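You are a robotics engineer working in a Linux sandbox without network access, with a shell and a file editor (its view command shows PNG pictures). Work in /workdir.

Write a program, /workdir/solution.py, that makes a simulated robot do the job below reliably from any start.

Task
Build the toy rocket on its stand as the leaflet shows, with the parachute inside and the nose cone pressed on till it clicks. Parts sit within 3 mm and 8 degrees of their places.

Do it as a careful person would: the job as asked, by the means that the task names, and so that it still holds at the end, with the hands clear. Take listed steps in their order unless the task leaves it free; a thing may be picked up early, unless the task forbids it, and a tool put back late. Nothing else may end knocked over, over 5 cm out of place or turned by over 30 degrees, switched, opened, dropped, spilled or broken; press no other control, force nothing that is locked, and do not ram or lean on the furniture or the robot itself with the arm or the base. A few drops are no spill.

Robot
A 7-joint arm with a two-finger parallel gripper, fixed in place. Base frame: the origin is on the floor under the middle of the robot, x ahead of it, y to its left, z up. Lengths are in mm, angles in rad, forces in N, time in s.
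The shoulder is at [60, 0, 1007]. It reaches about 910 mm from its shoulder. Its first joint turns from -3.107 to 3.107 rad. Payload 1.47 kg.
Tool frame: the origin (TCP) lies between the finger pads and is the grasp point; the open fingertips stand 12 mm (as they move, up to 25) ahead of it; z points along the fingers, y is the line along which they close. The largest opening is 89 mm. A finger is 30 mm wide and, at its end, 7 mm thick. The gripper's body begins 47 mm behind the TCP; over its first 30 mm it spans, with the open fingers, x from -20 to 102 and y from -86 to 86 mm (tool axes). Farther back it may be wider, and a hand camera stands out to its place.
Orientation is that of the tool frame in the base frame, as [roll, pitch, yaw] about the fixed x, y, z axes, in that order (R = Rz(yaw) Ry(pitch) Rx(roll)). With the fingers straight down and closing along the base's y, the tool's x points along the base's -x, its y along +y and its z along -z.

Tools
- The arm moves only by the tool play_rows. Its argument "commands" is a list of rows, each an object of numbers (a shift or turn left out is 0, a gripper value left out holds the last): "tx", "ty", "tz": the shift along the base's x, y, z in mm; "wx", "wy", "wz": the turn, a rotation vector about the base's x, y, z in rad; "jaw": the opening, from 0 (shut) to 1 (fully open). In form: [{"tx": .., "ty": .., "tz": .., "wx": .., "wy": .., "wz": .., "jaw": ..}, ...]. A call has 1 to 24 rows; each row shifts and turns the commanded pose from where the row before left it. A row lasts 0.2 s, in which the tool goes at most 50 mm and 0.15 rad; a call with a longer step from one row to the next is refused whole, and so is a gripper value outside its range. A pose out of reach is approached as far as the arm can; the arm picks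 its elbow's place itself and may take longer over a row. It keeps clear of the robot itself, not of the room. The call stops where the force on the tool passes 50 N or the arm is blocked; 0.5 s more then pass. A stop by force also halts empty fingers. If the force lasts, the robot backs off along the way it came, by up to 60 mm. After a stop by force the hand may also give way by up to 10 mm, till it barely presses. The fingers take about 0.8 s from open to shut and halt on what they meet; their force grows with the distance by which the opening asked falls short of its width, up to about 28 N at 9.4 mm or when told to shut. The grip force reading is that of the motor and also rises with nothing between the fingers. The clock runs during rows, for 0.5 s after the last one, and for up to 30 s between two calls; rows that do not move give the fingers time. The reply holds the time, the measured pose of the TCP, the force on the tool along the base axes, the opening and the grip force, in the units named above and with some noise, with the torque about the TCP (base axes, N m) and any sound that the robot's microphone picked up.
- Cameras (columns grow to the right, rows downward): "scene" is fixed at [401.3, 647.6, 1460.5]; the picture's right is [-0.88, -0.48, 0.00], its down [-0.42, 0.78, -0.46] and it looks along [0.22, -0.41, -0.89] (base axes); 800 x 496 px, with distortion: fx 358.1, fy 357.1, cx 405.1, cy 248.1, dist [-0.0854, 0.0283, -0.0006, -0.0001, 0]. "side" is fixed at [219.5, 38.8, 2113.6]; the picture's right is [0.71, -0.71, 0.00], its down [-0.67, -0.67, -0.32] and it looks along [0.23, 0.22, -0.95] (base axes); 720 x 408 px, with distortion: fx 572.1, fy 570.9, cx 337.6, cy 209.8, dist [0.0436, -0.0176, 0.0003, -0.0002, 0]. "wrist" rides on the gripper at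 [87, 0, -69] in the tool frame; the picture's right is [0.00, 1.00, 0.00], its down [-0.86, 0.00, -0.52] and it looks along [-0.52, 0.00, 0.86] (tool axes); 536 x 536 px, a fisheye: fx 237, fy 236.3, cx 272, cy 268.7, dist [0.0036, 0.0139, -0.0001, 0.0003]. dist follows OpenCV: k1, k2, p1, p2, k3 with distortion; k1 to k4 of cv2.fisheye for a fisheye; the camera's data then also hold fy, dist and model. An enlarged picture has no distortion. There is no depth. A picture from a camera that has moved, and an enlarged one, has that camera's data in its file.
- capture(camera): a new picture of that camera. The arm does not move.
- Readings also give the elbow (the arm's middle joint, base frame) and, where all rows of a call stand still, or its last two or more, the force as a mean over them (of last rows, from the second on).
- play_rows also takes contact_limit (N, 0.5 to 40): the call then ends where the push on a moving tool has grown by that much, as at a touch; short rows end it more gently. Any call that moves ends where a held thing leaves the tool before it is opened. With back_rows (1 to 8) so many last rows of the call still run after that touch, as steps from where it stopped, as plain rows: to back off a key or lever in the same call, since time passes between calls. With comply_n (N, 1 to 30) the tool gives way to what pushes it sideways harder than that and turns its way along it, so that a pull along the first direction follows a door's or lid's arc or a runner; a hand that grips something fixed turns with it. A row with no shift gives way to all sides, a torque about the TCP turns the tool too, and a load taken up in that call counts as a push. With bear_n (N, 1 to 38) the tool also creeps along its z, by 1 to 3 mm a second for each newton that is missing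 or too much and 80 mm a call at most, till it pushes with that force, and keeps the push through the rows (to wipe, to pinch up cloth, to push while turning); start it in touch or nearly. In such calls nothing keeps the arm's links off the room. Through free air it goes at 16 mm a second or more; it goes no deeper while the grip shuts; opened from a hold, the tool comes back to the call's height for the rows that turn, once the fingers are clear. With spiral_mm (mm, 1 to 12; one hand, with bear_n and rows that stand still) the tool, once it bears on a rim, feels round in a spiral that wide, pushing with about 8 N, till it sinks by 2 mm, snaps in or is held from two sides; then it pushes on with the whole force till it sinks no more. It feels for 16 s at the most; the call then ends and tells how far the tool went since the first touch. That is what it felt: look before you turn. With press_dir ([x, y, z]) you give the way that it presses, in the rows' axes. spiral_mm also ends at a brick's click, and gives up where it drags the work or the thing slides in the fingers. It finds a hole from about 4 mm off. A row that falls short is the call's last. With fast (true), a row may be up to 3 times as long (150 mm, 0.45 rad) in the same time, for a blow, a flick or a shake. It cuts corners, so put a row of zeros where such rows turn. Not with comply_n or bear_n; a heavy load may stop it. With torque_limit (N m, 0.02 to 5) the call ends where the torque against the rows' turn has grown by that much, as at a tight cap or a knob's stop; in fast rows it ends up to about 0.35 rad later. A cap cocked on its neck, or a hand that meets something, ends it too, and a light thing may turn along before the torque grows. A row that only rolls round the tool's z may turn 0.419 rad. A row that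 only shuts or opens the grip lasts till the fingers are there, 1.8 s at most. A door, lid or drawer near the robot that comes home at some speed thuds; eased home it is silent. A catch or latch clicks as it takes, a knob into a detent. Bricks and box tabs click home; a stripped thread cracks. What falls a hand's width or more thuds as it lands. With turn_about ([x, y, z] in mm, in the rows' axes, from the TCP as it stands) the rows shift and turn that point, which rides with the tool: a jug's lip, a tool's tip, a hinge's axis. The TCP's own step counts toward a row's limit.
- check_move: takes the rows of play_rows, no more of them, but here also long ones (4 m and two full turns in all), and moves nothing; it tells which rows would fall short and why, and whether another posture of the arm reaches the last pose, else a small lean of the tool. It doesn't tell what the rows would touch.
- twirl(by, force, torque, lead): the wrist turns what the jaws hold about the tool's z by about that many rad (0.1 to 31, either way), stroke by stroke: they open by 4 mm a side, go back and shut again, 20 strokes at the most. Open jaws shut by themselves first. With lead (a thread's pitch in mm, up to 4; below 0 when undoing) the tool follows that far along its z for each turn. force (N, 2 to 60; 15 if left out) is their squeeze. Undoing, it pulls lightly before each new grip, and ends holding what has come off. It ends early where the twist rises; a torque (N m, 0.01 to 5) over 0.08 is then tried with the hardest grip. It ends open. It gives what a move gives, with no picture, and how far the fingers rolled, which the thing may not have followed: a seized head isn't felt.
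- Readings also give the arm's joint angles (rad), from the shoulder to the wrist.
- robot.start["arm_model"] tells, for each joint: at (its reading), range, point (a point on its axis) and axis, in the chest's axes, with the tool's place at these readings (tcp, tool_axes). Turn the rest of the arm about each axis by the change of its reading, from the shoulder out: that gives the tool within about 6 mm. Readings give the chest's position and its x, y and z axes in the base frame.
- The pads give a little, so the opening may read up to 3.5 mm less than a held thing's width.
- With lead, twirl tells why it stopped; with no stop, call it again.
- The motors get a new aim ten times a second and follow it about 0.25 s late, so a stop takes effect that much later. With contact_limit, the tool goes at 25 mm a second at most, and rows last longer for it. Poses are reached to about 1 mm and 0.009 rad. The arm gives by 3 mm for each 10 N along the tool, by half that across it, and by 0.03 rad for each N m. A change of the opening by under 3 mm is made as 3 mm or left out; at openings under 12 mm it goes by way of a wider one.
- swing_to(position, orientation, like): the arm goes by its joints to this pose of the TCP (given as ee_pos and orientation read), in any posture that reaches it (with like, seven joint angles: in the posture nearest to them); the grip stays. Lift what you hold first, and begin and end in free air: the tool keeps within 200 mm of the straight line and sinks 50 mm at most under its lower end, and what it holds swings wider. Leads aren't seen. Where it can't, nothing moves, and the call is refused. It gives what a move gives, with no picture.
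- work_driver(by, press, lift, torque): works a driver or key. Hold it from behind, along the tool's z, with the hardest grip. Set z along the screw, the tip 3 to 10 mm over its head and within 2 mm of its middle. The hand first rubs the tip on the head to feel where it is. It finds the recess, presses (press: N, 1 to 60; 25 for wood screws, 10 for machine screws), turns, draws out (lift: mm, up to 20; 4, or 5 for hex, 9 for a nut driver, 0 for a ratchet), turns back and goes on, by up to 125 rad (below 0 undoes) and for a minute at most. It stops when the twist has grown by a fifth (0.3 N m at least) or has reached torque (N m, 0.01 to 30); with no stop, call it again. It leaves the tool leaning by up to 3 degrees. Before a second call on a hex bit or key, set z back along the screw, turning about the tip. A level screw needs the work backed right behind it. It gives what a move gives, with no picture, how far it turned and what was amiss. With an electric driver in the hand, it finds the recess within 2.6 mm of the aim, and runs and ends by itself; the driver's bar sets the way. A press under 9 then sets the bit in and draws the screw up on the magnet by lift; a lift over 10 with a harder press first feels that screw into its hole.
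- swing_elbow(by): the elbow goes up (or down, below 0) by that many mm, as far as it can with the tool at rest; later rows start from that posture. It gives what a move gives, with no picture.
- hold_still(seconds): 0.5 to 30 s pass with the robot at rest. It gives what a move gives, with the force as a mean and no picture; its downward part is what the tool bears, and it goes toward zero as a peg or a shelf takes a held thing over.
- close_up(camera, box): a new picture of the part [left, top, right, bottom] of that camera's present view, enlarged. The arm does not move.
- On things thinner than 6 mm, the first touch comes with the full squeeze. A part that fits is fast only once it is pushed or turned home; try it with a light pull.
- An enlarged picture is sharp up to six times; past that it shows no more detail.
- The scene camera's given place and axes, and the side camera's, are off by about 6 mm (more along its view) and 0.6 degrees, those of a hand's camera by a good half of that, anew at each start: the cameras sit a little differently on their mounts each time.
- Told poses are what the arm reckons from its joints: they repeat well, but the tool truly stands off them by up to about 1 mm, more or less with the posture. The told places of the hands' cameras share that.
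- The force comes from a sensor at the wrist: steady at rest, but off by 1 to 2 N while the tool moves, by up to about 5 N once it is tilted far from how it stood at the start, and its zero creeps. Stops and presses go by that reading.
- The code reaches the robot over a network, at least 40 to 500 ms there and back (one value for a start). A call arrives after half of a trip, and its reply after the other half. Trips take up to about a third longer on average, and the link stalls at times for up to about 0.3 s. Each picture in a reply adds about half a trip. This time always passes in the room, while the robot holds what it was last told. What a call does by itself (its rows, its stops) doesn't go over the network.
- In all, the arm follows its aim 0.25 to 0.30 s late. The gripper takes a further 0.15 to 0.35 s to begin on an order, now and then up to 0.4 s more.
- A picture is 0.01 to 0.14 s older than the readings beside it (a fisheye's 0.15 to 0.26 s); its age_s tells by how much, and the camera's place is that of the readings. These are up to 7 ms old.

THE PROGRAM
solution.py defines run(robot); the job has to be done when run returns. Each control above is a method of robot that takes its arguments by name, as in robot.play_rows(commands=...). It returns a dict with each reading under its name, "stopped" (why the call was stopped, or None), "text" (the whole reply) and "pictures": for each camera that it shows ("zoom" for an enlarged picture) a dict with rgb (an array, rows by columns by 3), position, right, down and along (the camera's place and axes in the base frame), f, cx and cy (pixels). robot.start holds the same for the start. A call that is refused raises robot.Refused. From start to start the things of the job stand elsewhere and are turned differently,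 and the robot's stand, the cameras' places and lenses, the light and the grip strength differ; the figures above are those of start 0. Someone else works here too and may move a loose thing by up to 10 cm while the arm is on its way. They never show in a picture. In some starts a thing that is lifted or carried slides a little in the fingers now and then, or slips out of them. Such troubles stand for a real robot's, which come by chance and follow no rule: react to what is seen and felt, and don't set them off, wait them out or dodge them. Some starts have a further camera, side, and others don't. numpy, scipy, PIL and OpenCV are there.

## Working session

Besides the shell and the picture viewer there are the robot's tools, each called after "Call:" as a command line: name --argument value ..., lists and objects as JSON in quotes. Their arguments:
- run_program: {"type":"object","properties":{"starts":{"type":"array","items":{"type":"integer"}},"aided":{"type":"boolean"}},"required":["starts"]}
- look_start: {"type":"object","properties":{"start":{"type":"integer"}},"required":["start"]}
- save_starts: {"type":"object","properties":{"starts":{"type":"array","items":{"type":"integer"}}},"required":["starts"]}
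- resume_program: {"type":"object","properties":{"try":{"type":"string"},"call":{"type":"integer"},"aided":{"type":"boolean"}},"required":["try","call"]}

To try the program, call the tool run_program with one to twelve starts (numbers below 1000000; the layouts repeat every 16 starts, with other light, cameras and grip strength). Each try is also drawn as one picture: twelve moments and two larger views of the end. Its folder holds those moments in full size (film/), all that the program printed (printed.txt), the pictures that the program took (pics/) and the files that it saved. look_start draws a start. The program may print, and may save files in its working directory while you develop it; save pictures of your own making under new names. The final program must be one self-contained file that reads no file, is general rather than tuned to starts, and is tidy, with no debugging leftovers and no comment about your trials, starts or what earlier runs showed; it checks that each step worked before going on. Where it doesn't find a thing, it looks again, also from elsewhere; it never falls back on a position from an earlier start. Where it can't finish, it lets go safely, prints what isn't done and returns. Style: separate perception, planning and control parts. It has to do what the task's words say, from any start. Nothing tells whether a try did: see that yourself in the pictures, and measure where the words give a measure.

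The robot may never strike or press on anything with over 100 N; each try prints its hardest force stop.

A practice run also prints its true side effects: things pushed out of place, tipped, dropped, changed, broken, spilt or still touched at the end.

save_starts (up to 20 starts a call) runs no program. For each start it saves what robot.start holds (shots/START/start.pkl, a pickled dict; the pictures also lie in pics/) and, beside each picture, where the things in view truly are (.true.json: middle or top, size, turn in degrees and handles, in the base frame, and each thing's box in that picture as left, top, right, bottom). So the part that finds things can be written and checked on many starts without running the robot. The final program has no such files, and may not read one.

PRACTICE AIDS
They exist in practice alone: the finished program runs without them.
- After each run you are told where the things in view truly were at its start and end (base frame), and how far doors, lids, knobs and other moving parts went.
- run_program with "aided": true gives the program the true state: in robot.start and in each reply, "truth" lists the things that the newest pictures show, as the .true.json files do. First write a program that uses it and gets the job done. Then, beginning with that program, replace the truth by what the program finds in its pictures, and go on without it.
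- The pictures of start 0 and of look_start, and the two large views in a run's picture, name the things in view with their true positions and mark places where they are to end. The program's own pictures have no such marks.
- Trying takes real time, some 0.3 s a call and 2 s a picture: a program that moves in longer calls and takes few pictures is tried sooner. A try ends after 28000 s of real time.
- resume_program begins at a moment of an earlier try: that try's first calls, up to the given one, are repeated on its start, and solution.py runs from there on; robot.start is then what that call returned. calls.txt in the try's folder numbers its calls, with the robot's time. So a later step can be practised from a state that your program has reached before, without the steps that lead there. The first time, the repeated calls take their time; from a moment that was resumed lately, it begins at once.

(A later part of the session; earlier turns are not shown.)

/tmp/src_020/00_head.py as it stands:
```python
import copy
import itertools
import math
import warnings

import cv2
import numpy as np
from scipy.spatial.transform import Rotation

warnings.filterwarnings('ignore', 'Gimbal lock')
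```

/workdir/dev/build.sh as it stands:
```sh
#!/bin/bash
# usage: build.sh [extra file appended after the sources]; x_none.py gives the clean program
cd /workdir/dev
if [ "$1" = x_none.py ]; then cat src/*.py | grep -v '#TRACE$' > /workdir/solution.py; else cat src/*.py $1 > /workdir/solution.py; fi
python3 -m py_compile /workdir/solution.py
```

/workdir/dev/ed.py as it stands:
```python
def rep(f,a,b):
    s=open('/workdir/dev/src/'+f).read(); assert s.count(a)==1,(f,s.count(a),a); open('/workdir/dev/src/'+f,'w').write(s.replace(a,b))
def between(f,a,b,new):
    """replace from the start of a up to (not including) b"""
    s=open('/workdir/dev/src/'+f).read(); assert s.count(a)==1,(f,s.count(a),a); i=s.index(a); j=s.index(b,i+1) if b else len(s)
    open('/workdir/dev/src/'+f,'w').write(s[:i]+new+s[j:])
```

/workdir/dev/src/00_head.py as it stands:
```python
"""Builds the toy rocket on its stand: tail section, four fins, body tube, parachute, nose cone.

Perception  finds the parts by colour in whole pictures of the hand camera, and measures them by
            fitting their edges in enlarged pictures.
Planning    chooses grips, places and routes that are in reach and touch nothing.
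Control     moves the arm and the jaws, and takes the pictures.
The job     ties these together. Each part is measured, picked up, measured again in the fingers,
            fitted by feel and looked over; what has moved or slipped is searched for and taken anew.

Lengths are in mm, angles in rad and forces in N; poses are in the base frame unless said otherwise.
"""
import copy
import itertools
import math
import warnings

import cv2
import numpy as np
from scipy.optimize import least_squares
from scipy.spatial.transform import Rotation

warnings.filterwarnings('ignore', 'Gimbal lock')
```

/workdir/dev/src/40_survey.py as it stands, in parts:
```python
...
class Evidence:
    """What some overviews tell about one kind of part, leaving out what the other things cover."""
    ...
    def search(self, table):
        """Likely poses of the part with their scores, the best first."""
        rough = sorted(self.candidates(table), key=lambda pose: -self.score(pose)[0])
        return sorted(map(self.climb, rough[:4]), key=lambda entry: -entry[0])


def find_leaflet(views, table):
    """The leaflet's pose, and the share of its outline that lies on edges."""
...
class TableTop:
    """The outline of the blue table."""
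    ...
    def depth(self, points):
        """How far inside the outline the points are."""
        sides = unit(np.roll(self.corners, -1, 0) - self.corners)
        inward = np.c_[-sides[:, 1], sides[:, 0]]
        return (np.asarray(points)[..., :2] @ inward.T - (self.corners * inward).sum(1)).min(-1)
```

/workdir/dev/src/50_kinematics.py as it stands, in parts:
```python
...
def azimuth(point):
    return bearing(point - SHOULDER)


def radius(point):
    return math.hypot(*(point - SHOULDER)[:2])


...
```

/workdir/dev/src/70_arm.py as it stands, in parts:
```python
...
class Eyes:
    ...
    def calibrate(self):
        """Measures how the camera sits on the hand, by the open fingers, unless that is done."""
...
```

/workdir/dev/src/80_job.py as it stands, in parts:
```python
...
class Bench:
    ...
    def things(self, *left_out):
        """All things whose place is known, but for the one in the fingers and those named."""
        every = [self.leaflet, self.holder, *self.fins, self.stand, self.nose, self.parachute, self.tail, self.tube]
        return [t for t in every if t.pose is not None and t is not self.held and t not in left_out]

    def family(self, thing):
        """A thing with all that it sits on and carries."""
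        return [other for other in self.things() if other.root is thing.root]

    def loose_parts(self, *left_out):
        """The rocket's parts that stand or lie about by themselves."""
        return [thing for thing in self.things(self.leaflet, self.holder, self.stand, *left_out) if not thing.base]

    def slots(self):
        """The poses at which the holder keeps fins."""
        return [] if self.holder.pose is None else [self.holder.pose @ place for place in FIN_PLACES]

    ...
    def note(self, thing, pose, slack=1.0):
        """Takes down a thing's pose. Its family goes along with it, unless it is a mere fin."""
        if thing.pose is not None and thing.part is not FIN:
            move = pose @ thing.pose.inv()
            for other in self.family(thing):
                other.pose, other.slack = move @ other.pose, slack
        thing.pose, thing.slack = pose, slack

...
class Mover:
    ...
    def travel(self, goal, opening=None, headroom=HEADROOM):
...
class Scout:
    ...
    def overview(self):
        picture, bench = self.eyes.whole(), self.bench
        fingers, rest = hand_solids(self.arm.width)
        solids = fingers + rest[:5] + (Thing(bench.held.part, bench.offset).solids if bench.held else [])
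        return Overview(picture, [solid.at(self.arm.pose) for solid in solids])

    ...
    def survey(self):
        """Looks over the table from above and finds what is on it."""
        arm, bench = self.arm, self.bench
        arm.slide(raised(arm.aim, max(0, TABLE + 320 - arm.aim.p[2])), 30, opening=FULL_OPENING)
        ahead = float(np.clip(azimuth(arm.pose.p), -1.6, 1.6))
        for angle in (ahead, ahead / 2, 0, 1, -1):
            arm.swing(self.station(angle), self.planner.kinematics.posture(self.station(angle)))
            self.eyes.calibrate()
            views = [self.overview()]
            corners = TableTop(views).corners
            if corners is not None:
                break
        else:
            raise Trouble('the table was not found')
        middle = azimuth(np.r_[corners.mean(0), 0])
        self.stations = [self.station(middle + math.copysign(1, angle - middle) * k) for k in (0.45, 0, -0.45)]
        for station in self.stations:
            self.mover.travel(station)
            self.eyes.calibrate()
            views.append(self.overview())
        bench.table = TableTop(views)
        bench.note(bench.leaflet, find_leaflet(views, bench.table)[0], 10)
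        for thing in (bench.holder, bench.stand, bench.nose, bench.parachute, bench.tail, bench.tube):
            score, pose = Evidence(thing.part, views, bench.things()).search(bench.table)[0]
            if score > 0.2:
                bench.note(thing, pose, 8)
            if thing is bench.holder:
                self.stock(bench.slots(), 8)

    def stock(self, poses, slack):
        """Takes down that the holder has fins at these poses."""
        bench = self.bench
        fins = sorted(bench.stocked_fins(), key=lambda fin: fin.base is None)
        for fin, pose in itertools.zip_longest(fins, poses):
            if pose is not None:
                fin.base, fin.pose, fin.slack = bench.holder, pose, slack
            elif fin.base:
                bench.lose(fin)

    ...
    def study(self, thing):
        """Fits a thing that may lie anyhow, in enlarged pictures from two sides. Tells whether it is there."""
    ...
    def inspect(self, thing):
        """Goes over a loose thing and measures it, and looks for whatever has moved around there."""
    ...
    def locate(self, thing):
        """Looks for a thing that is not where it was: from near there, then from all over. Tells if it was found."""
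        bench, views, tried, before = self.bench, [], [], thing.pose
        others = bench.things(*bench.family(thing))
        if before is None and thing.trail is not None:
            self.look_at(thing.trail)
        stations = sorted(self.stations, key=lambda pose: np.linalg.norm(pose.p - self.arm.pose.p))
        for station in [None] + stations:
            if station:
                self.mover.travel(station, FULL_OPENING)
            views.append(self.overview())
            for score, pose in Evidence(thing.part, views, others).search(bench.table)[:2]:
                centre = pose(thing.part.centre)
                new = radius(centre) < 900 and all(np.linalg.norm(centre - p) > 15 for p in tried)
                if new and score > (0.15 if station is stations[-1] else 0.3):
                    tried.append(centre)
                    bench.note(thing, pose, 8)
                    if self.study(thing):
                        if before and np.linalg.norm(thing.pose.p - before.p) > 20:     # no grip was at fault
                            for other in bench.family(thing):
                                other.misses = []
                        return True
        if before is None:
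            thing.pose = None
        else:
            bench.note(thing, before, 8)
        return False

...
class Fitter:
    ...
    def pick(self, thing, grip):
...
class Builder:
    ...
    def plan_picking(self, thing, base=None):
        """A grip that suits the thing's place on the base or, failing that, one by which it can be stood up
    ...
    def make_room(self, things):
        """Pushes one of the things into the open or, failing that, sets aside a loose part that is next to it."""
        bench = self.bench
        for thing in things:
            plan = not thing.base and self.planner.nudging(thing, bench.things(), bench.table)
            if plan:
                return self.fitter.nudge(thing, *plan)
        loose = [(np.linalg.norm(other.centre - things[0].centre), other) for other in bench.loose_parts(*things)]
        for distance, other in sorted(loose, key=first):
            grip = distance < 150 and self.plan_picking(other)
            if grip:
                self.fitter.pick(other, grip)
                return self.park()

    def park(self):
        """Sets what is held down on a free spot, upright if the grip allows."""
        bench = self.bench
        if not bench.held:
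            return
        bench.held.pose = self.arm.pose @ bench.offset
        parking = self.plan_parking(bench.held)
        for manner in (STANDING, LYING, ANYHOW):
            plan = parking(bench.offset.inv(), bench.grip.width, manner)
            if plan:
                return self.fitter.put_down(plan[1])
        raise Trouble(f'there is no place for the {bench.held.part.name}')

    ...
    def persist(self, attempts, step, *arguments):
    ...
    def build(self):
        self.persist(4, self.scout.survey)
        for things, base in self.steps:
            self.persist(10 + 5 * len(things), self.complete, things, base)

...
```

```bash
cd /workdir/dev && cp ../dev/bak/src_033/40_survey.py src/40_survey.py && python3 - <<'PY'
exec(open('ed.py').read())
rep('00_head.py',"import copy\n","import contextlib\nimport copy\n")
rep('80_job.py','''        """Looks over the table from above and finds what is on it."""
''','''        """Looks over the table from above and finds what is on it. Returns the things that are in doubt."""
''')
between('80_job.py',"        middle = azimuth(np.r_[corners.mean(0), 0])\n","    def stock(self",'''        middle, self.stations, doubtful = azimuth(np.r_[corners.mean(0), 0]), [], []
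        for aside in math.copysign(0.45, angle - middle) * np.arange(2, -3, -1):
            station = self.station(middle + aside)
            if abs(aside) < 0.5 or TableTop(views).depth(station.p) > 0:
                self.mover.travel(station)
                self.eyes.calibrate()
                self.stations.append(station)
                views.append(self.overview())
        bench.table = TableTop(views)
        bench.note(bench.leaflet, find_leaflet(views, bench.table)[0], 10)
        for thing in (bench.holder, bench.stand, bench.nose, bench.parachute, bench.tail, bench.tube):
            score, pose = Evidence(thing.part, views, bench.things()).search(bench.table)[0]
            if score > 0.2:
                bench.note(thing, pose, 8)
            if score < 0.7:
                doubtful.append(thing)
            if thing is bench.holder:
                self.stock(bench.slots(), 8)
        return doubtful

''')
between('80_job.py',"            for score, pose in Evidence(thing.part, views, others).search(bench.table)[:2]:\n","        if before is None:\n            thing.pose = None",'''            least = 0.15 if station is stations[-1] else 0.3
            finds = [pose for score, pose in Evidence(thing.part, views, others).search(bench.table) if score > least]
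            for pose in itertools.islice(filter(promising, finds), 2):
                tried.append(pose(thing.part.centre))
                bench.note(thing, pose, 8)
                if self.study(thing):
                    if before and np.linalg.norm(thing.pose.p - before.p) > 20:     # no grip was at fault
                        for other in bench.family(thing):
                            other.misses = []
                    return True
''')
rep('80_job.py','''        bench, views, tried, before = self.bench, [], [], thing.pose
''','''        def promising(pose):
            centre = pose(thing.part.centre)
            return radius(centre) < 900 and all(np.linalg.norm(centre - point) > 15 for point in tried)

        bench, views, tried, before = self.bench, [], [], thing.pose
''')
between('80_job.py',"        loose = [(np.linalg.norm(other.centre - things[0].centre), other)","    def park(self)",'''        point = things[0].centre
        for other in sorted(bench.loose_parts(*things), key=lambda other: np.linalg.norm(other.centre - point)):
            if np.linalg.norm(other.centre - point) < 150:
                self.scout.inspect(other)
            grip = np.linalg.norm(other.centre - point) < 150 and self.plan_picking(other)
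            if grip:
                self.fitter.pick(other, grip)
                return self.park()

''')
rep('80_job.py','''        self.persist(4, self.scout.survey)
''','''        for thing in self.persist(4, self.scout.survey):
            with contextlib.suppress(Trouble):      # it is looked for again when its turn comes
                self.scout.inspect(thing)
''')
PY
diff -r src bak/src_033 | grep -c '^[<>]'; awk 'length>120' src/*.py; cat dry.py | head -80; cat dryall.sh
```

```text
57
"""kinematic dry run of the whole job: dry.py STARTS... (perception and touch are faked)"""
import sys,pickle,time,traceback
sys.path.insert(0,'/workdir')
import solution as S
from solution import *
WORLDS=pickle.load(open('/workdir/dev/worlds.pkl','rb'))
class Fake:
    class Refused(Exception): pass
    def __init__(s,n):
        s.start=pickle.load(open(f'/workdir/shots/{n%16}/start.pkl','rb')); s.K=Kinematics(s.start)
        s.q=np.array(s.start['joint angles']); s.pose=s.K.forward(s.q)[0]; s.w=88.8; s.n=0; s.thick=0; s.log=[]
        s.pose=Pose(Rotation.from_euler('xyz',s.start['orientation']).as_matrix(),s.start['ee_pos'])
    def reply(s,text='snap'):
        s.n+=1
        return {'ee_pos':s.pose.p.tolist(),'orientation':Rotation.from_matrix(s.pose.R).as_euler('xyz').tolist(),'joint angles':s.q.tolist(),'width':s.w,'ft_force':[0,0,0],'text':text,'stopped':None}
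    def play_rows(s,commands,**k):
        for r in commands:
            s.pose=Pose(turn([r.get(a,0) for a in('wx','wy','wz')])@s.pose.R,s.pose.p+[r.get(a,0) for a in('tx','ty','tz')])
            if 'jaw' in r: s.w=r['jaw']*88.8 or s.thick
            s.q,m=s.K.solve(s.pose,s.q)
            if m>4: s.log.append('REACH'); return s.reply('out of reach')
        return s.reply()
    def swing_to(s,position,orientation,like):
        s.pose=Pose(Rotation.from_euler('xyz',orientation).as_matrix(),position); s.q=np.array(like); return s.reply()
    def hold_still(s,seconds): return s.reply()
def setup(n,change=None):
    robot=Fake(n); B=Builder(robot); b=B.bench; W=WORLDS[n%16]
    def survey():
        b.table=TableTop.__new__(TableTop); b.table.corners=W['table']; fins=iter(b.fins)
        for name,R,p in W['things']:
            t=next(fins) if name=='fin' else [t for t in vars(b).values() if isinstance(t,Thing) and t.part.name==name][0]
            t.pose,t.slack=Pose(R,p),(10 if name=='leaflet' else 8)
            if name=='fin': t.base=b.holder
        if change: change(B)
        mid=azimuth(np.r_[W['table'].mean(0),0]); B.scout.stations=[B.scout.station(mid+k) for k in(.45,0,-.45)]
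        st=B.scout.stations[2]; B.arm.swing(st,robot.K.posture(st))
    B.scout.survey=survey
    def measure(t,*a,**k):
        for o in b.family(t): o.slack=1.0
        return True
    B.scout.measure=measure; B.scout.review=lambda:[]; B.scout.check_grip=lambda *a:None
    B.scout.sight=lambda base,place:(base.pose@place if b.held.part.period else spun(base.pose@place,((base.pose@place).inv()@B.arm.pose@b.offset).yaw))@b.offset.inv()
    def height(t):
        if t.part is PARACHUTE: t.pose=t.base.pose@t.place
        return t.pose.p[2]-(t.base.pose@t.place).p[2]
    B.scout.height_over_seat=height
    B.fitter.thread_fin=lambda *a:None
    B.fitter.touch=lambda d:B.mover.slide(raised(B.arm.aim,-min(4,d-4)),4)
    put=B.fitter.put_down
    def put2(pose):
        robot.log.append(f"PUT{'U' if pose.axis[2]>.9 else 'L'}{radius(pose.p):.0f}"); t=b.held; put(pose)
        if t.part is FIN and 0.2<abs(pose.R[2,1])<0.9: t.pose=Pose.upright(*t.centre[:2],TABLE,2.0)@FIN.rests[1]; robot.log.append('topple')
    B.fitter.put_down=put2
    def lower(point,floor,*a,**k):
        B.mover.slide(raised(B.arm.aim,floor-B.arm.pose(point)[2]),6); return 0
    B.fitter.lower=lower
    pick=B.fitter.pick
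    def pick2(t,g):
        robot.thick=g.width if hasattr(g,'width') else FITTINGS[t.part].thickness; a=t.pose@g.open
        robot.log.append(f"{t.part.name[:4]}{('E%.0f'%g.width if g.by_edges else 'b' if g.shut.R[0,0]<0 else 'T') if t.part is FIN else ''} {np.degrees(lean_of(a)):.0f}/{np.degrees(lean_of(g.shut)):.0f}"); return pick(t,g)
    B.fitter.pick=pick2
    def nudge2(t,tool,shift,f=B.fitter.nudge):
        robot.log.append(f"NUDGE{np.linalg.norm(shift):.0f}/{np.degrees(lean_of(tool)):.0f}"); robot.thick=0; after=t.pose.shifted(shift); f(t,tool,shift); t.pose=after
        if t.part is FIN and abs(after.R[2,1])<0.8: t.pose=Pose.upright(*t.centre[:2],TABLE,1.0)@FIN.rests[1]
        elif b.holder.part.distance(b.holder.pose.inv()(np.r_[t.centre[:2],TABLE+5]))>10 and np.linalg.norm((t.centre-b.stand.pose.p)[:2])>70: t.pose=raised(after,TABLE-t.floor)
    B.fitter.nudge=nudge2
    push=B.fitter.push_home
    def push2(t,m): robot.log.append('push'); return push(t,m)
    B.fitter.push_home=push2
    S.print=lambda *a:robot.log.append('{'+' '.join(map(str,a))+'}') if str(a[0])[0].isupper() else None
    return robot,B
def go(n,change=None):
    robot,B=setup(n,change); t=time.time()
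    try: B.build()
    except Trouble as e: robot.log.append('FAIL')
    except Exception: robot.log.append(traceback.format_exc())
    log=[x for k,x in enumerate(robot.log) if k==0 or x!=robot.log[k-1] or x[0]!='{']
    print(n,' '.join(log),f'| {robot.n} calls {time.time()-t:.0f}s',flush=True); return B
if __name__=='__main__':
    for n in map(int,sys.argv[1:]): go(n)
cd /workdir/dev
(python3 ${1:-dry.py} 0 1 2 3 4 5 6 7 > /tmp/a.txt 2>&1 &  python3 ${1:-dry.py} 8 9 10 11 12 13 14 15 > /tmp/b.txt 2>&1; wait); cat /tmp/a.txt /tmp/b.txt | cut -c1-${W:-330}
```

```bash
cd /workdir/dev && sed -i 's/B.arm.swing(st,robot.K.posture(st))$/B.arm.swing(st,robot.K.posture(st)); return [b.parachute,b.tube]/' dry.py && bash build.sh x_none.py && W=170 bash dryall.sh; bash build.sh x_dbg.py; grep -n "survey" x_dbg.py
```

```text
0 stan 24/24 PUTU620 tail 0/0 finb 0/0 finb 0/0 finb 0/0 finb 6/6 body 0/0 para 0/0 nose 21/78 | 165 calls 12s
1 tail 0/0 finb 0/0 finb 0/0 finb 0/0 finb 0/0 body 0/0 para 0/0 nose 15/84 | 149 calls 15s
2 tail 6/6 finb 6/6 finb 0/0 finb 0/0 finb 0/0 body 0/0 para 0/0 nose 39/60 | 151 calls 15s
3 tail 0/0 finb 0/0 finb 0/0 finb 0/0 finb 0/0 body 0/0 para 0/0 nose 3/102 | 148 calls 11s
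4 tail 6/6 finb 6/6 finb 6/6 finb 6/6 finb 6/6 body 0/0 para 0/0 nose 21/78 | 154 calls 16s
5 tail 0/0 finb 0/0 finb 6/6 finb 0/0 finb 0/0 body 0/0 para 0/0 nose 21/78 | 147 calls 10s
6 tail 0/0 finb 6/6 finb 6/6 finb 6/6 finb 6/6 body 0/0 para 0/0 nose 15/84 | 153 calls 12s
7 tail 0/0 finb 0/0 finb 0/0 finb 0/0 finb 6/6 body 0/0 para 0/0 nose 9/90 | 150 calls 10s
8 tail 0/0 finb 0/0 finb 0/0 finb 0/0 finb 6/6 body 0/0 para 0/0 nose 21/78 | 149 calls 11s
9 tail 0/0 finb 18/18 push finb 6/6 finb 6/6 finb 0/0 body 0/0 para 6/6 nose 27/72 | 162 calls 9s
10 tail 0/0 finb 3/0 finb 2/0 finb 0/0 finb 6/6 body 0/0 para 0/0 nose 39/60 | 154 calls 11s
11 tail 0/0 finb 0/0 finb 0/0 finb 0/0 finb 6/6 body 0/0 para 6/6 nose 39/60 | 146 calls 15s
12 tail 0/0 finb 0/0 finb 0/0 finb 0/0 finb 6/6 body 0/0 para 12/12 nose 9/90 | 142 calls 13s
13 tail 0/0 finb 12/12 push finb 6/6 finb 6/6 finT 0/0 body 0/0 para 0/0 nose 3/96 | 156 calls 12s
14 tail 0/0 finb 6/6 finb 0/0 finb 0/0 finb 6/6 body 0/0 para 0/0 nose 21/78 | 153 calls 11s
15 tail 0/0 finb 18/18 push finb 6/6 finb 0/0 finb 0/0 body 0/0 para 0/0 nose 9/90 | 163 calls 10s
75:    if _n in ('advance','place_stand','secure','fetch','pick','insert','push_home','put_down','inspect','locate','survey','travel','park','study','nudge'):
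```

```bash
cd /workdir/dev && sed -n 66,84p x_dbg.py; mkdir -p bak/src_034 && cp src/*.py bak/src_034/
```

```text
Evidence.search=_se2
_sw=Arm.swing
def _sw2(self,pose,joints):
    r=_sw(self,pose,joints)
    if np.abs(self.joints-joints).max()>0.15: _t('  swing wanted',_r(joints),'got',_r(self.joints))
    return r
Arm.swing=_sw2
for _c in (Builder,Fitter,Scout,Mover):
  for _n,_f in list(vars(_c).items()):
    if _n in ('advance','place_stand','secure','fetch','pick','insert','push_home','put_down','inspect','locate','survey','travel','park','study','nudge'):
        def _w(f,n):
            def g(self,*a,**k):
                _t('>>',n,*[(x[0] if isinstance(x,list) and x else x).part.name for x in a if isinstance(x[0] if isinstance(x,list) and x else x,Thing)])
                return f(self,*a,**k)
            return g
        setattr(_c,_n,_w(_f,_n))

_ff=fit_fallen
def fit_fallen(part,pose,sightings,solids):
```

Call:
run_program --starts '[94,92,88,95,100,110,96,91,93,86,87,98]'

```text
start 94: the program ran to its end; ended at 715 s after 450 calls; force stops 0; side effects: none; picture: runs/034_start94/film.png
truly, at the start (base frame, mm): rocket stand middle [438.0, 527.0, 768.0], turned -30.0 degrees; tail section middle [556.0, 288.0, 776.0], turned 172.0 degrees; rocket fin middle [636.0, 214.0, 778.0], turned -53.0 degrees; rocket fin middle [687.0, 252.0, 778.0], turned -53.0 degrees; rocket fin middle [686.0, 147.0, 778.0], turned -53.0 degrees; rocket fin middle [737.0, 185.0, 778.0], turned -53.0 degrees; body tube middle [184.0, 424.0, 787.0], turned -148.0 degrees; rolled parachute middle [590.0, 423.0, 771.0], turned 168.0 degrees; nose cone middle [369.0, 383.0, 759.0], turned -155.0 degrees; fin holder middle [686.0, 201.0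, 752.0], turned -53.0 degrees
truly, at the end (base frame, mm): rocket stand middle [438.0, 527.0, 768.0], turned -30.0 degrees; tail section middle [438.0, 527.0, 802.0], turned -120.0 degrees; rocket fin middle [456.0, 558.0, 796.0], turned 60.0 degrees; rocket fin middle [407.0, 545.0, 795.0], turned 150.0 degrees; rocket fin middle [469.0, 509.0, 795.0], turned -30.0 degrees; rocket fin middle [420.0, 496.0, 795.0], turned -120.0 degrees; body tube middle [438.0, 527.0, 869.0], turned -165.0 degrees; rolled parachute middle [437.0, 525.0, 871.0], turned -178.0 degrees; nose cone middle [438.0, 527.0, 942.0], turned -105.0 degrees
Trying again: the fin slipped out of the fingers
Trying again: the fin is not where it was
The rocket is built.

start 92: the program ran to its end; ended at 586 s after 304 calls; force stops 0; side effects: none; picture: runs/034_start92/film.png
truly, at the start (base frame, mm): rocket stand middle [536.0, -94.0, 768.0], turned 4.0 degrees; tail section middle [346.0, 241.0, 776.0], turned -15.0 degrees; rocket fin middle [427.0, -248.0, 778.0], turned -82.0 degrees; rocket fin middle [490.0, -240.0, 778.0], turned -82.0 degrees; rocket fin middle [438.0, -332.0, 778.0], turned -82.0 degrees; rocket fin middle [502.0, -323.0, 778.0], turned -82.0 degrees; body tube middle [415.0, 182.0, 787.0], turned -30.0 degrees; rolled parachute middle [321.0, 17.0, 771.0], turned -21.0 degrees; nose cone middle [414.0, -5.0, 759.0], turned -85.0 degrees; fin holder middle [464.0, -284.0, 752.0], turned -82.0 degrees; leaflet middle [780.0, -208.0, 873.0], turned -81.0 degrees
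truly, at the end (base frame, mm): rocket stand middle [536.0, -94.0, 768.0], turned 4.0 degrees; tail section middle [536.0, -94.0, 802.0], turned 3.0 degrees; rocket fin middle [573.0, -92.0, 796.0], turned 3.0 degrees; rocket fin middle [538.0, -130.0, 795.0], turned -87.0 degrees; rocket fin middle [534.0, -58.0, 795.0], turned 93.0 degrees; rocket fin middle [500.0, -96.0, 795.0], turned -177.0 degrees; body tube middle [536.0, -94.0, 869.0], turned -65.0 degrees; rolled parachute middle [537.0, -94.0, 871.0], turned -24.0 degrees; nose cone middle [536.0, -94.0, 942.0], turned -147.0 degrees; fin holder middle [463.0, -284.0, 752.0], turned -82.0 degrees; leaflet middle [780.0, -208.0, 873.0], turned -81.0 degrees
Trying again: the body tube has slid in the fingers
The rocket is built.

start 88: the program ran to its end; ended at 589 s after 336 calls; force stops 0; side effects: none; picture: runs/034_start88/film.png
truly, at the start (base frame, mm): rocket stand middle [653.0, 223.0, 768.0], turned -50.0 degrees; tail section middle [552.0, 112.0, 776.0], turned 66.0 degrees; rocket fin middle [641.0, -9.0, 778.0], turned -65.0 degrees; rocket fin middle [699.0, 18.0, 778.0], turned -65.0 degrees; rocket fin middle [676.0, -85.0, 778.0], turned -65.0 degrees; rocket fin middle [734.0, -58.0, 778.0], turned -65.0 degrees; body tube middle [553.0, 378.0, 787.0], turned 175.0 degrees; rolled parachute middle [315.0, 397.0, 771.0], turned -139.0 degrees; nose cone middle [383.0, 253.0, 759.0], turned -44.0 degrees; fin holder middle [687.0, -33.0, 752.0], turned -65.0 degrees
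truly, at the end (base frame, mm): rocket stand middle [653.0, 223.0, 768.0], turned -50.0 degrees; tail section middle [653.0, 223.0, 802.0], turned 130.0 degrees; rocket fin middle [681.0, 246.0, 795.0], turned 40.0 degrees; rocket fin middle [630.0, 251.0, 795.0], turned 130.0 degrees; rocket fin middle [677.0, 196.0, 795.0], turned -50.0 degrees; rocket fin middle [626.0, 199.0, 795.0], turned -140.0 degrees; body tube middle [653.0, 223.0, 869.0], turned 170.0 degrees; rolled parachute middle [654.0, 224.0, 871.0], turned -172.0 degrees; nose cone middle [653.0, 223.0, 942.0], turned -142.0 degrees; fin holder middle [687.0, -33.0, 752.0], turned -65.0 degrees
Trying again: the tail section is not where it was
The rocket is built.

start 95: the program ran to its end; ended at 521 s after 326 calls; force stops 0; side effects: none; picture: runs/034_start95/film.png
truly, at the start (base frame, mm): rocket stand middle [501.0, 162.0, 768.0], turned -123.0 degrees; tail section middle [334.0, 277.0, 776.0], turned 177.0 degrees; rocket fin middle [707.0, 15.0, 778.0], turned -45.0 degrees; rocket fin middle [752.0, 60.0, 778.0], turned -45.0 degrees; rocket fin middle [766.0, -44.0, 778.0], turned -45.0 degrees; rocket fin middle [811.0, 1.0, 778.0], turned -45.0 degrees; body tube middle [297.0, 478.0, 787.0], turned 110.0 degrees; rolled parachute middle [455.0, 356.0, 771.0], turned -117.0 degrees; nose cone middle [557.0, 347.0, 760.0], turned -22.0 degrees
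truly, at the end (base frame, mm): rocket stand middle [501.0, 162.0, 768.0], turned -123.0 degrees; tail section middle [501.0, 162.0, 802.0], turned 147.0 degrees; rocket fin middle [521.0, 193.0, 796.0], turned 57.0 degrees; rocket fin middle [531.0, 143.0, 795.0], turned -33.0 degrees; rocket fin middle [470.0, 182.0, 795.0], turned 147.0 degrees; rocket fin middle [481.0, 132.0, 795.0], turned -123.0 degrees; body tube middle [501.0, 162.0, 869.0], turned 76.0 degrees; rolled parachute middle [499.0, 164.0, 871.0], turned -136.0 degrees; nose cone middle [501.0, 162.0, 942.0], turned -174.0 degrees; fin holder middle [758.0, 9.0, 752.0], turned -45.0 degrees
Trying again: the fin has slid in the fingers
The rocket is built.

start 100: the program ran to its end; ended at 639 s after 362 calls; force stops 0; side effects: none; picture: runs/034_start100/film.png
truly, at the start (base frame, mm): rocket stand middle [393.0, -195.0, 768.0], turned -71.0 degrees; tail section middle [361.0, -52.0, 776.0], turned -68.0 degrees; rocket fin middle [443.0, -475.0, 778.0], turned -56.0 degrees; rocket fin middle [496.0, -439.0, 778.0], turned -56.0 degrees; rocket fin middle [489.0, -544.0, 778.0], turned -56.0 degrees; rocket fin middle [543.0, -509.0, 778.0], turned -56.0 degrees; body tube middle [568.0, -165.0, 787.0], turned 9.0 degrees; rolled parachute middle [525.0, 22.0, 771.0], turned -4.0 degrees; nose cone middle [610.0, -40.0, 760.0], turned 84.0 degrees; fin holder middle [492.0, -491.0, 752.0], turned -56.0 degrees; leaflet middle [814.0, -119.0, 873.0], turned -90.0 degrees
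truly, at the end (base frame, mm): rocket stand middle [393.0, -195.0, 768.0], turned -71.0 degrees; tail section middle [393.0, -195.0, 802.0], turned -71.0 degrees; rocket fin middle [405.0, -229.0, 795.0], turned -71.0 degrees; rocket fin middle [428.0, -184.0, 795.0], turned 19.0 degrees; rocket fin middle [359.0, -207.0, 795.0], turned -161.0 degrees; rocket fin middle [382.0, -161.0, 795.0], turned 109.0 degrees; body tube middle [394.0, -195.0, 869.0], turned -2.0 degrees; rolled parachute middle [395.0, -196.0, 871.0], turned -31.0 degrees; nose cone middle [394.0, -195.0, 942.0], turned 55.0 degrees; fin holder middle [493.0, -490.0, 752.0], turned -56.0 degrees
Trying again: the tail section did not go in
Trying again: the fin slipped out of the fingers
The rocket is built.

start 110: the program ran to its end; ended at 578 s after 300 calls; force stops 0; side effects: none; picture: runs/034_start110/film.png
truly, at the start (base frame, mm): rocket stand middle [438.0, 527.0, 768.0], turned -30.0 degrees; tail section middle [556.0, 288.0, 776.0], turned 172.0 degrees; rocket fin middle [636.0, 214.0, 778.0], turned -53.0 degrees; rocket fin middle [687.0, 252.0, 778.0], turned -53.0 degrees; rocket fin middle [686.0, 147.0, 778.0], turned -53.0 degrees; rocket fin middle [737.0, 185.0, 778.0], turned -53.0 degrees; body tube middle [184.0, 424.0, 787.0], turned -148.0 degrees; rolled parachute middle [590.0, 423.0, 771.0], turned 168.0 degrees; nose cone middle [369.0, 383.0, 759.0], turned -155.0 degrees
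truly, at the end (base frame, mm): rocket stand middle [438.0, 527.0, 768.0], turned -30.0 degrees; tail section middle [438.0, 527.0, 802.0], turned -121.0 degrees; rocket fin middle [457.0, 558.0, 796.0], turned 59.0 degrees; rocket fin middle [407.0, 545.0, 795.0], turned 149.0 degrees; rocket fin middle [469.0, 508.0, 795.0], turned -31.0 degrees; rocket fin middle [420.0, 496.0, 795.0], turned -121.0 degrees; body tube middle [438.0, 527.0, 869.0], turned -164.0 degrees; rolled parachute middle [439.0, 528.0, 871.0], turned -177.0 degrees; nose cone middle [438.0, 527.0, 942.0], turned -106.0 degrees
The rocket is built.

start 96: the program ran to its end; ended at 566 s after 326 calls; force stops 0; side effects: none; picture: runs/034_start96/film.png
truly, at the start (base frame, mm): rocket stand middle [438.0, 677.0, 768.0], turned 8.0 degrees; tail section middle [432.0, 241.0, 776.0], turned -119.0 degrees; rocket fin middle [606.0, 178.0, 778.0], turned -47.0 degrees; rocket fin middle [653.0, 221.0, 778.0], turned -47.0 degrees; rocket fin middle [663.0, 116.0, 778.0], turned -47.0 degrees; rocket fin middle [710.0, 159.0, 778.0], turned -47.0 degrees; body tube middle [422.0, 502.0, 787.0], turned 139.0 degrees; rolled parachute middle [336.0, 565.0, 771.0], turned 167.0 degrees; nose cone middle [309.0, 334.0, 759.0], turned -97.0 degrees; fin holder middle [657.0, 170.0, 752.0], turned -47.0 degrees; leaflet middle [706.0, 481.0, 873.0], turned -38.0 degrees
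truly, at the end (base frame, mm): rocket stand middle [196.0, 604.0, 768.0], turned 8.0 degrees; tail section middle [196.0, 605.0, 802.0], turned -83.0 degrees; rocket fin middle [191.0, 641.0, 796.0], turned 97.0 degrees; rocket fin middle [160.0, 600.0, 795.0], turned -173.0 degrees; rocket fin middle [232.0, 609.0, 795.0], turned 7.0 degrees; rocket fin middle [201.0, 569.0, 796.0], turned -83.0 degrees; body tube middle [196.0, 605.0, 869.0], turned 163.0 degrees; rolled parachute middle [196.0, 606.0, 871.0], turned -171.0 degrees; nose cone middle [196.0, 605.0, 942.0], turned -82.0 degrees
The rocket is built.

start 91: the program ran to its end; ended at 523 s after 290 calls; force stops 0; side effects: none; picture: runs/034_start91/film.png
truly, at the start (base frame, mm): rocket stand middle [416.0, 213.0, 768.0], turned -36.0 degrees; tail section middle [328.0, 385.0, 776.0], turned 163.0 degrees; rocket fin middle [579.0, 47.0, 778.0], turned -38.0 degrees; rocket fin middle [618.0, 98.0, 778.0], turned -38.0 degrees; rocket fin middle [646.0, -4.0, 778.0], turned -38.0 degrees; rocket fin middle [685.0, 46.0, 778.0], turned -38.0 degrees; body tube middle [516.0, 322.0, 787.0], turned 118.0 degrees; rolled parachute middle [256.0, 250.0, 771.0], turned 16.0 degrees; nose cone middle [457.0, 395.0, 759.0], turned 172.0 degrees; fin holder middle [631.0, 47.0, 752.0], turned -38.0 degrees
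truly, at the end (base frame, mm): rocket stand middle [417.0, 213.0, 768.0], turned -36.0 degrees; tail section middle [416.0, 213.0, 802.0], turned 142.0 degrees; rocket fin middle [439.0, 242.0, 796.0], turned 51.0 degrees; rocket fin middle [445.0, 191.0, 796.0], turned -36.0 degrees; rocket fin middle [388.0, 236.0, 795.0], turned 142.0 degrees; rocket fin middle [394.0, 185.0, 795.0], turned -128.0 degrees; body tube middle [417.0, 213.0, 869.0], turned 123.0 degrees; rolled parachute middle [419.0, 214.0, 871.0], turned 7.0 degrees; nose cone middle [417.0, 213.0, 942.0], turned 111.0 degrees; fin holder middle [631.0, 47.0, 752.0], turned -38.0 degrees; leaflet middle [722.0, 465.0, 873.0], turned -43.0 degrees
The rocket is built.

start 93: the program ran to its end; ended at 454 s after 306 calls; force stops 0; side effects: none; picture: runs/034_start93/film.png
truly, at the start (base frame, mm): rocket stand middle [488.0, 422.0, 768.0], turned -36.0 degrees; tail section middle [543.0, 124.0, 776.0], turned -52.0 degrees; rocket fin middle [700.0, 63.0, 778.0], turned -7.0 degrees; rocket fin middle [708.0, 126.0, 778.0], turned -7.0 degrees; rocket fin middle [783.0, 52.0, 778.0], turned -7.0 degrees; rocket fin middle [792.0, 115.0, 778.0], turned -7.0 degrees; body tube middle [554.0, 237.0, 787.0], turned -1.0 degrees; rolled parachute middle [359.0, 393.0, 771.0], turned -137.0 degrees; nose cone middle [651.0, 369.0, 760.0], turned -83.0 degrees
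truly, at the end (base frame, mm): rocket stand middle [488.0, 422.0, 768.0], turned -36.0 degrees; tail section middle [488.0, 422.0, 802.0], turned -36.0 degrees; rocket fin middle [509.0, 452.0, 796.0], turned 54.0 degrees; rocket fin middle [518.0, 401.0, 795.0], turned -36.0 degrees; rocket fin middle [459.0, 443.0, 795.0], turned 144.0 degrees; rocket fin middle [467.0, 393.0, 795.0], turned -126.0 degrees; body tube middle [489.0, 422.0, 869.0], turned 7.0 degrees; rolled parachute middle [490.0, 424.0, 871.0], turned -155.0 degrees; nose cone middle [489.0, 422.0, 942.0], turned -99.0 degrees
Trying again: the body tube has slid in the fingers
The rocket is built.

start 86: the program ran to its end; ended at 549 s after 313 calls; force stops 0; side effects: none; picture: runs/034_start86/film.png
truly, at the start (base frame, mm): rocket stand middle [535.0, 245.0, 768.0], turned 148.0 degrees; tail section middle [471.0, 84.0, 776.0], turned -137.0 degrees; rocket fin middle [678.0, 51.0, 778.0], turned -11.0 degrees; rocket fin middle [690.0, 114.0, 778.0], turned -11.0 degrees; rocket fin middle [760.0, 35.0, 778.0], turned -11.0 degrees; rocket fin middle [772.0, 97.0, 778.0], turned -11.0 degrees; body tube middle [351.0, 207.0, 787.0], turned 96.0 degrees; rolled parachute middle [472.0, 382.0, 771.0], turned 97.0 degrees; nose cone middle [405.0, 495.0, 760.0], turned -36.0 degrees
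truly, at the end (base frame, mm): rocket stand middle [535.0, 245.0, 768.0], turned 148.0 degrees; tail section middle [535.0, 245.0, 802.0], turned -122.0 degrees; rocket fin middle [554.0, 276.0, 796.0], turned 58.0 degrees; rocket fin middle [566.0, 226.0, 796.0], turned -32.0 degrees; rocket fin middle [504.0, 264.0, 795.0], turned 148.0 degrees; rocket fin middle [515.0, 214.0, 796.0], turned -122.0 degrees; body tube middle [535.0, 245.0, 869.0], turned 95.0 degrees; rolled parachute middle [536.0, 243.0, 871.0], turned 80.0 degrees; nose cone middle [535.0, 245.0, 942.0], turned -161.0 degrees; fin holder middle [724.0, 75.0, 752.0], turned -11.0 degrees
Trying again: the fingers did not close on the tail section
The rocket is built.

start 87: the program ran to its end; ended at 475 s after 314 calls; force stops 0; side effects: none; picture: runs/034_start87/film.png
truly, at the start (base frame, mm): rocket stand middle [587.0, 165.0, 768.0], turned -86.0 degrees; tail section middle [544.0, 9.0, 776.0], turned 71.0 degrees; rocket fin middle [647.0, -25.0, 778.0], turned -44.0 degrees; rocket fin middle [691.0, 21.0, 778.0], turned -44.0 degrees; rocket fin middle [708.0, -83.0, 778.0], turned -44.0 degrees; rocket fin middle [752.0, -37.0, 778.0], turned -44.0 degrees; body tube middle [469.0, 344.0, 787.0], turned 5.0 degrees; rolled parachute middle [378.0, 217.0, 771.0], turned -100.0 degrees; nose cone middle [648.0, 343.0, 759.0], turned 42.0 degrees
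truly, at the end (base frame, mm): rocket stand middle [587.0, 165.0, 768.0], turned -86.0 degrees; tail section middle [587.0, 165.0, 802.0], turned 94.0 degrees; rocket fin middle [623.0, 168.0, 796.0], turned 4.0 degrees; rocket fin middle [584.0, 201.0, 796.0], turned 94.0 degrees; rocket fin middle [589.0, 129.0, 795.0], turned -86.0 degrees; rocket fin middle [550.0, 162.0, 795.0], turned -176.0 degrees; body tube middle [586.0, 165.0, 869.0], turned -22.0 degrees; rolled parachute middle [588.0, 165.0, 871.0], turned -110.0 degrees; nose cone middle [586.0, 165.0, 942.0], turned -161.0 degrees; fin holder middle [699.0, -30.0, 752.0], turned -44.0 degrees
Trying again: the tail section is not where it was
The rocket is built.

start 98: the program ran to its end; ended at 547 s after 332 calls; force stops 0; side effects: none; picture: runs/034_start98/film.png
truly, at the start (base frame, mm): rocket stand middle [443.0, 303.0, 768.0], turned 43.0 degrees; tail section middle [256.0, 251.0, 776.0], turned 65.0 degrees; rocket fin middle [614.0, 217.0, 778.0], turned -17.0 degrees; rocket fin middle [633.0, 278.0, 778.0], turned -17.0 degrees; rocket fin middle [694.0, 192.0, 778.0], turned -17.0 degrees; rocket fin middle [713.0, 253.0, 778.0], turned -17.0 degrees; body tube middle [328.0, 528.0, 787.0], turned -157.0 degrees; rolled parachute middle [299.0, 461.0, 771.0], turned -3.0 degrees; nose cone middle [216.0, 375.0, 759.0], turned -51.0 degrees
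truly, at the end (base frame, mm): rocket stand middle [443.0, 303.0, 768.0], turned 43.0 degrees; tail section middle [443.0, 303.0, 802.0], turned 43.0 degrees; rocket fin middle [469.0, 328.0, 796.0], turned 44.0 degrees; rocket fin middle [467.0, 277.0, 796.0], turned -47.0 degrees; rocket fin middle [418.0, 330.0, 795.0], turned 133.0 degrees; rocket fin middle [416.0, 279.0, 795.0], turned -137.0 degrees; body tube middle [443.0, 303.0, 869.0], turned -174.0 degrees; rolled parachute middle [441.0, 304.0, 871.0], turned -20.0 degrees; nose cone middle [443.0, 303.0, 942.0], turned 148.0 degrees; fin holder middle [662.0, 235.0, 752.0], turned -18.0 degrees; leaflet middle [702.0, 516.0, 873.0], turned -48.0 degrees
The rocket is built.
```

View /workdir/runs/034_start96/film.png

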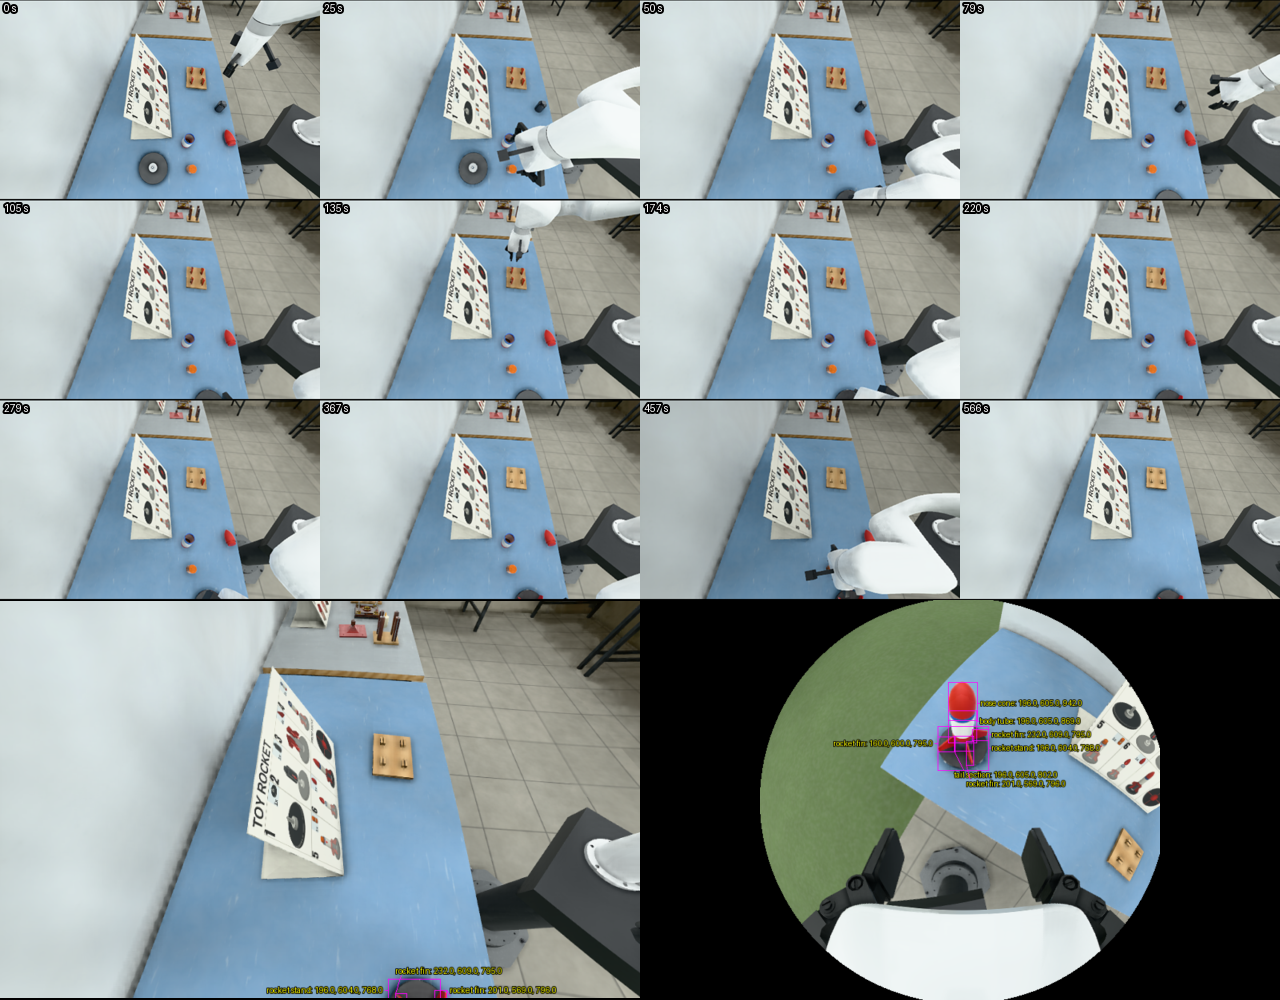

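```bash
cd /workdir/runs && for d in 034_*; do echo -n "$d views $(awk '/^>> inspect/{exit} /view o/{n++} END{print n}' $d/trace.txt) "; grep -m6 "^  search" $d/trace.txt | sed -E 's/  search ([a-z]+)[a-z ]* ([0-9.]+[UL]).*/\1 \2/' | tr '\n' ' '; echo; done; grep -n "Trying\|>> locate\|>> nudge\|>> put_down" 034_start{94,100,86}/trace.txt | cut -c1-150
```

```text
034_start100 views 5 fin 0.82U stand 0.93U nose 0.90L parachute 0.64U tail 0.87U body 0.54U 
034_start110 views 4 fin 0.79U stand 0.94U nose 0.88L parachute 0.66U tail 0.83U body 0.50U 
034_start86 views 5 fin 0.81U stand 0.93U nose 0.89L parachute 0.63U tail 0.82U body 0.53U 
034_start87 views 5 fin 0.86U stand 0.93U nose 0.84L parachute 0.62U tail 0.68U body 0.56U 
034_start88 views 5 fin 0.85U stand 0.94U nose 0.87L parachute 0.64U tail 0.81U body 0.68U 
034_start91 views 5 fin 0.89U stand 0.93U nose 0.84L parachute 0.52U tail 0.82U body 0.57U 
034_start92 views 5 fin 0.89U stand 0.92U nose 0.89L parachute 0.29U tail 0.33L body 0.26L 
034_start93 views 5 fin 0.81U stand 0.91U nose 0.87L parachute 0.63U tail 0.85U body 0.58U 
034_start94 views 4 fin 0.81U stand 0.93U nose 0.88L parachute 0.60U tail 0.81U body 0.51U 
034_start95 views 5 fin 0.83U stand 0.91U nose 0.87L parachute 0.62U tail 0.81U body 0.54U 
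034_start96 views 4 fin 0.86U stand 0.89U nose 0.87L parachute 0.59U tail 0.88U body 0.56U 
034_start98 views 5 fin 0.86U stand 0.90U nose 0.87L parachute 0.60U tail 0.79U body 0.57U 
034_start94/trace.txt:341:PRINT Trying again: the fin slipped out of the fingers
034_start94/trace.txt:356:>> locate fin
034_start94/trace.txt:391:>> put_down
034_start94/trace.txt:426:PRINT Trying again: the fin is not where it was
034_start94/trace.txt:437:>> locate fin
034_start94/trace.txt:474:>> put_down
034_start100/trace.txt:86:PRINT Trying again: the tail section did not go in
034_start100/trace.txt:366:PRINT Trying again: the fin slipped out of the fingers
034_start100/trace.txt:381:>> locate fin
034_start86/trace.txt:57:PRINT Trying again: the fingers did not close on the tail section
034_start86/trace.txt:68:>> locate tail section
```

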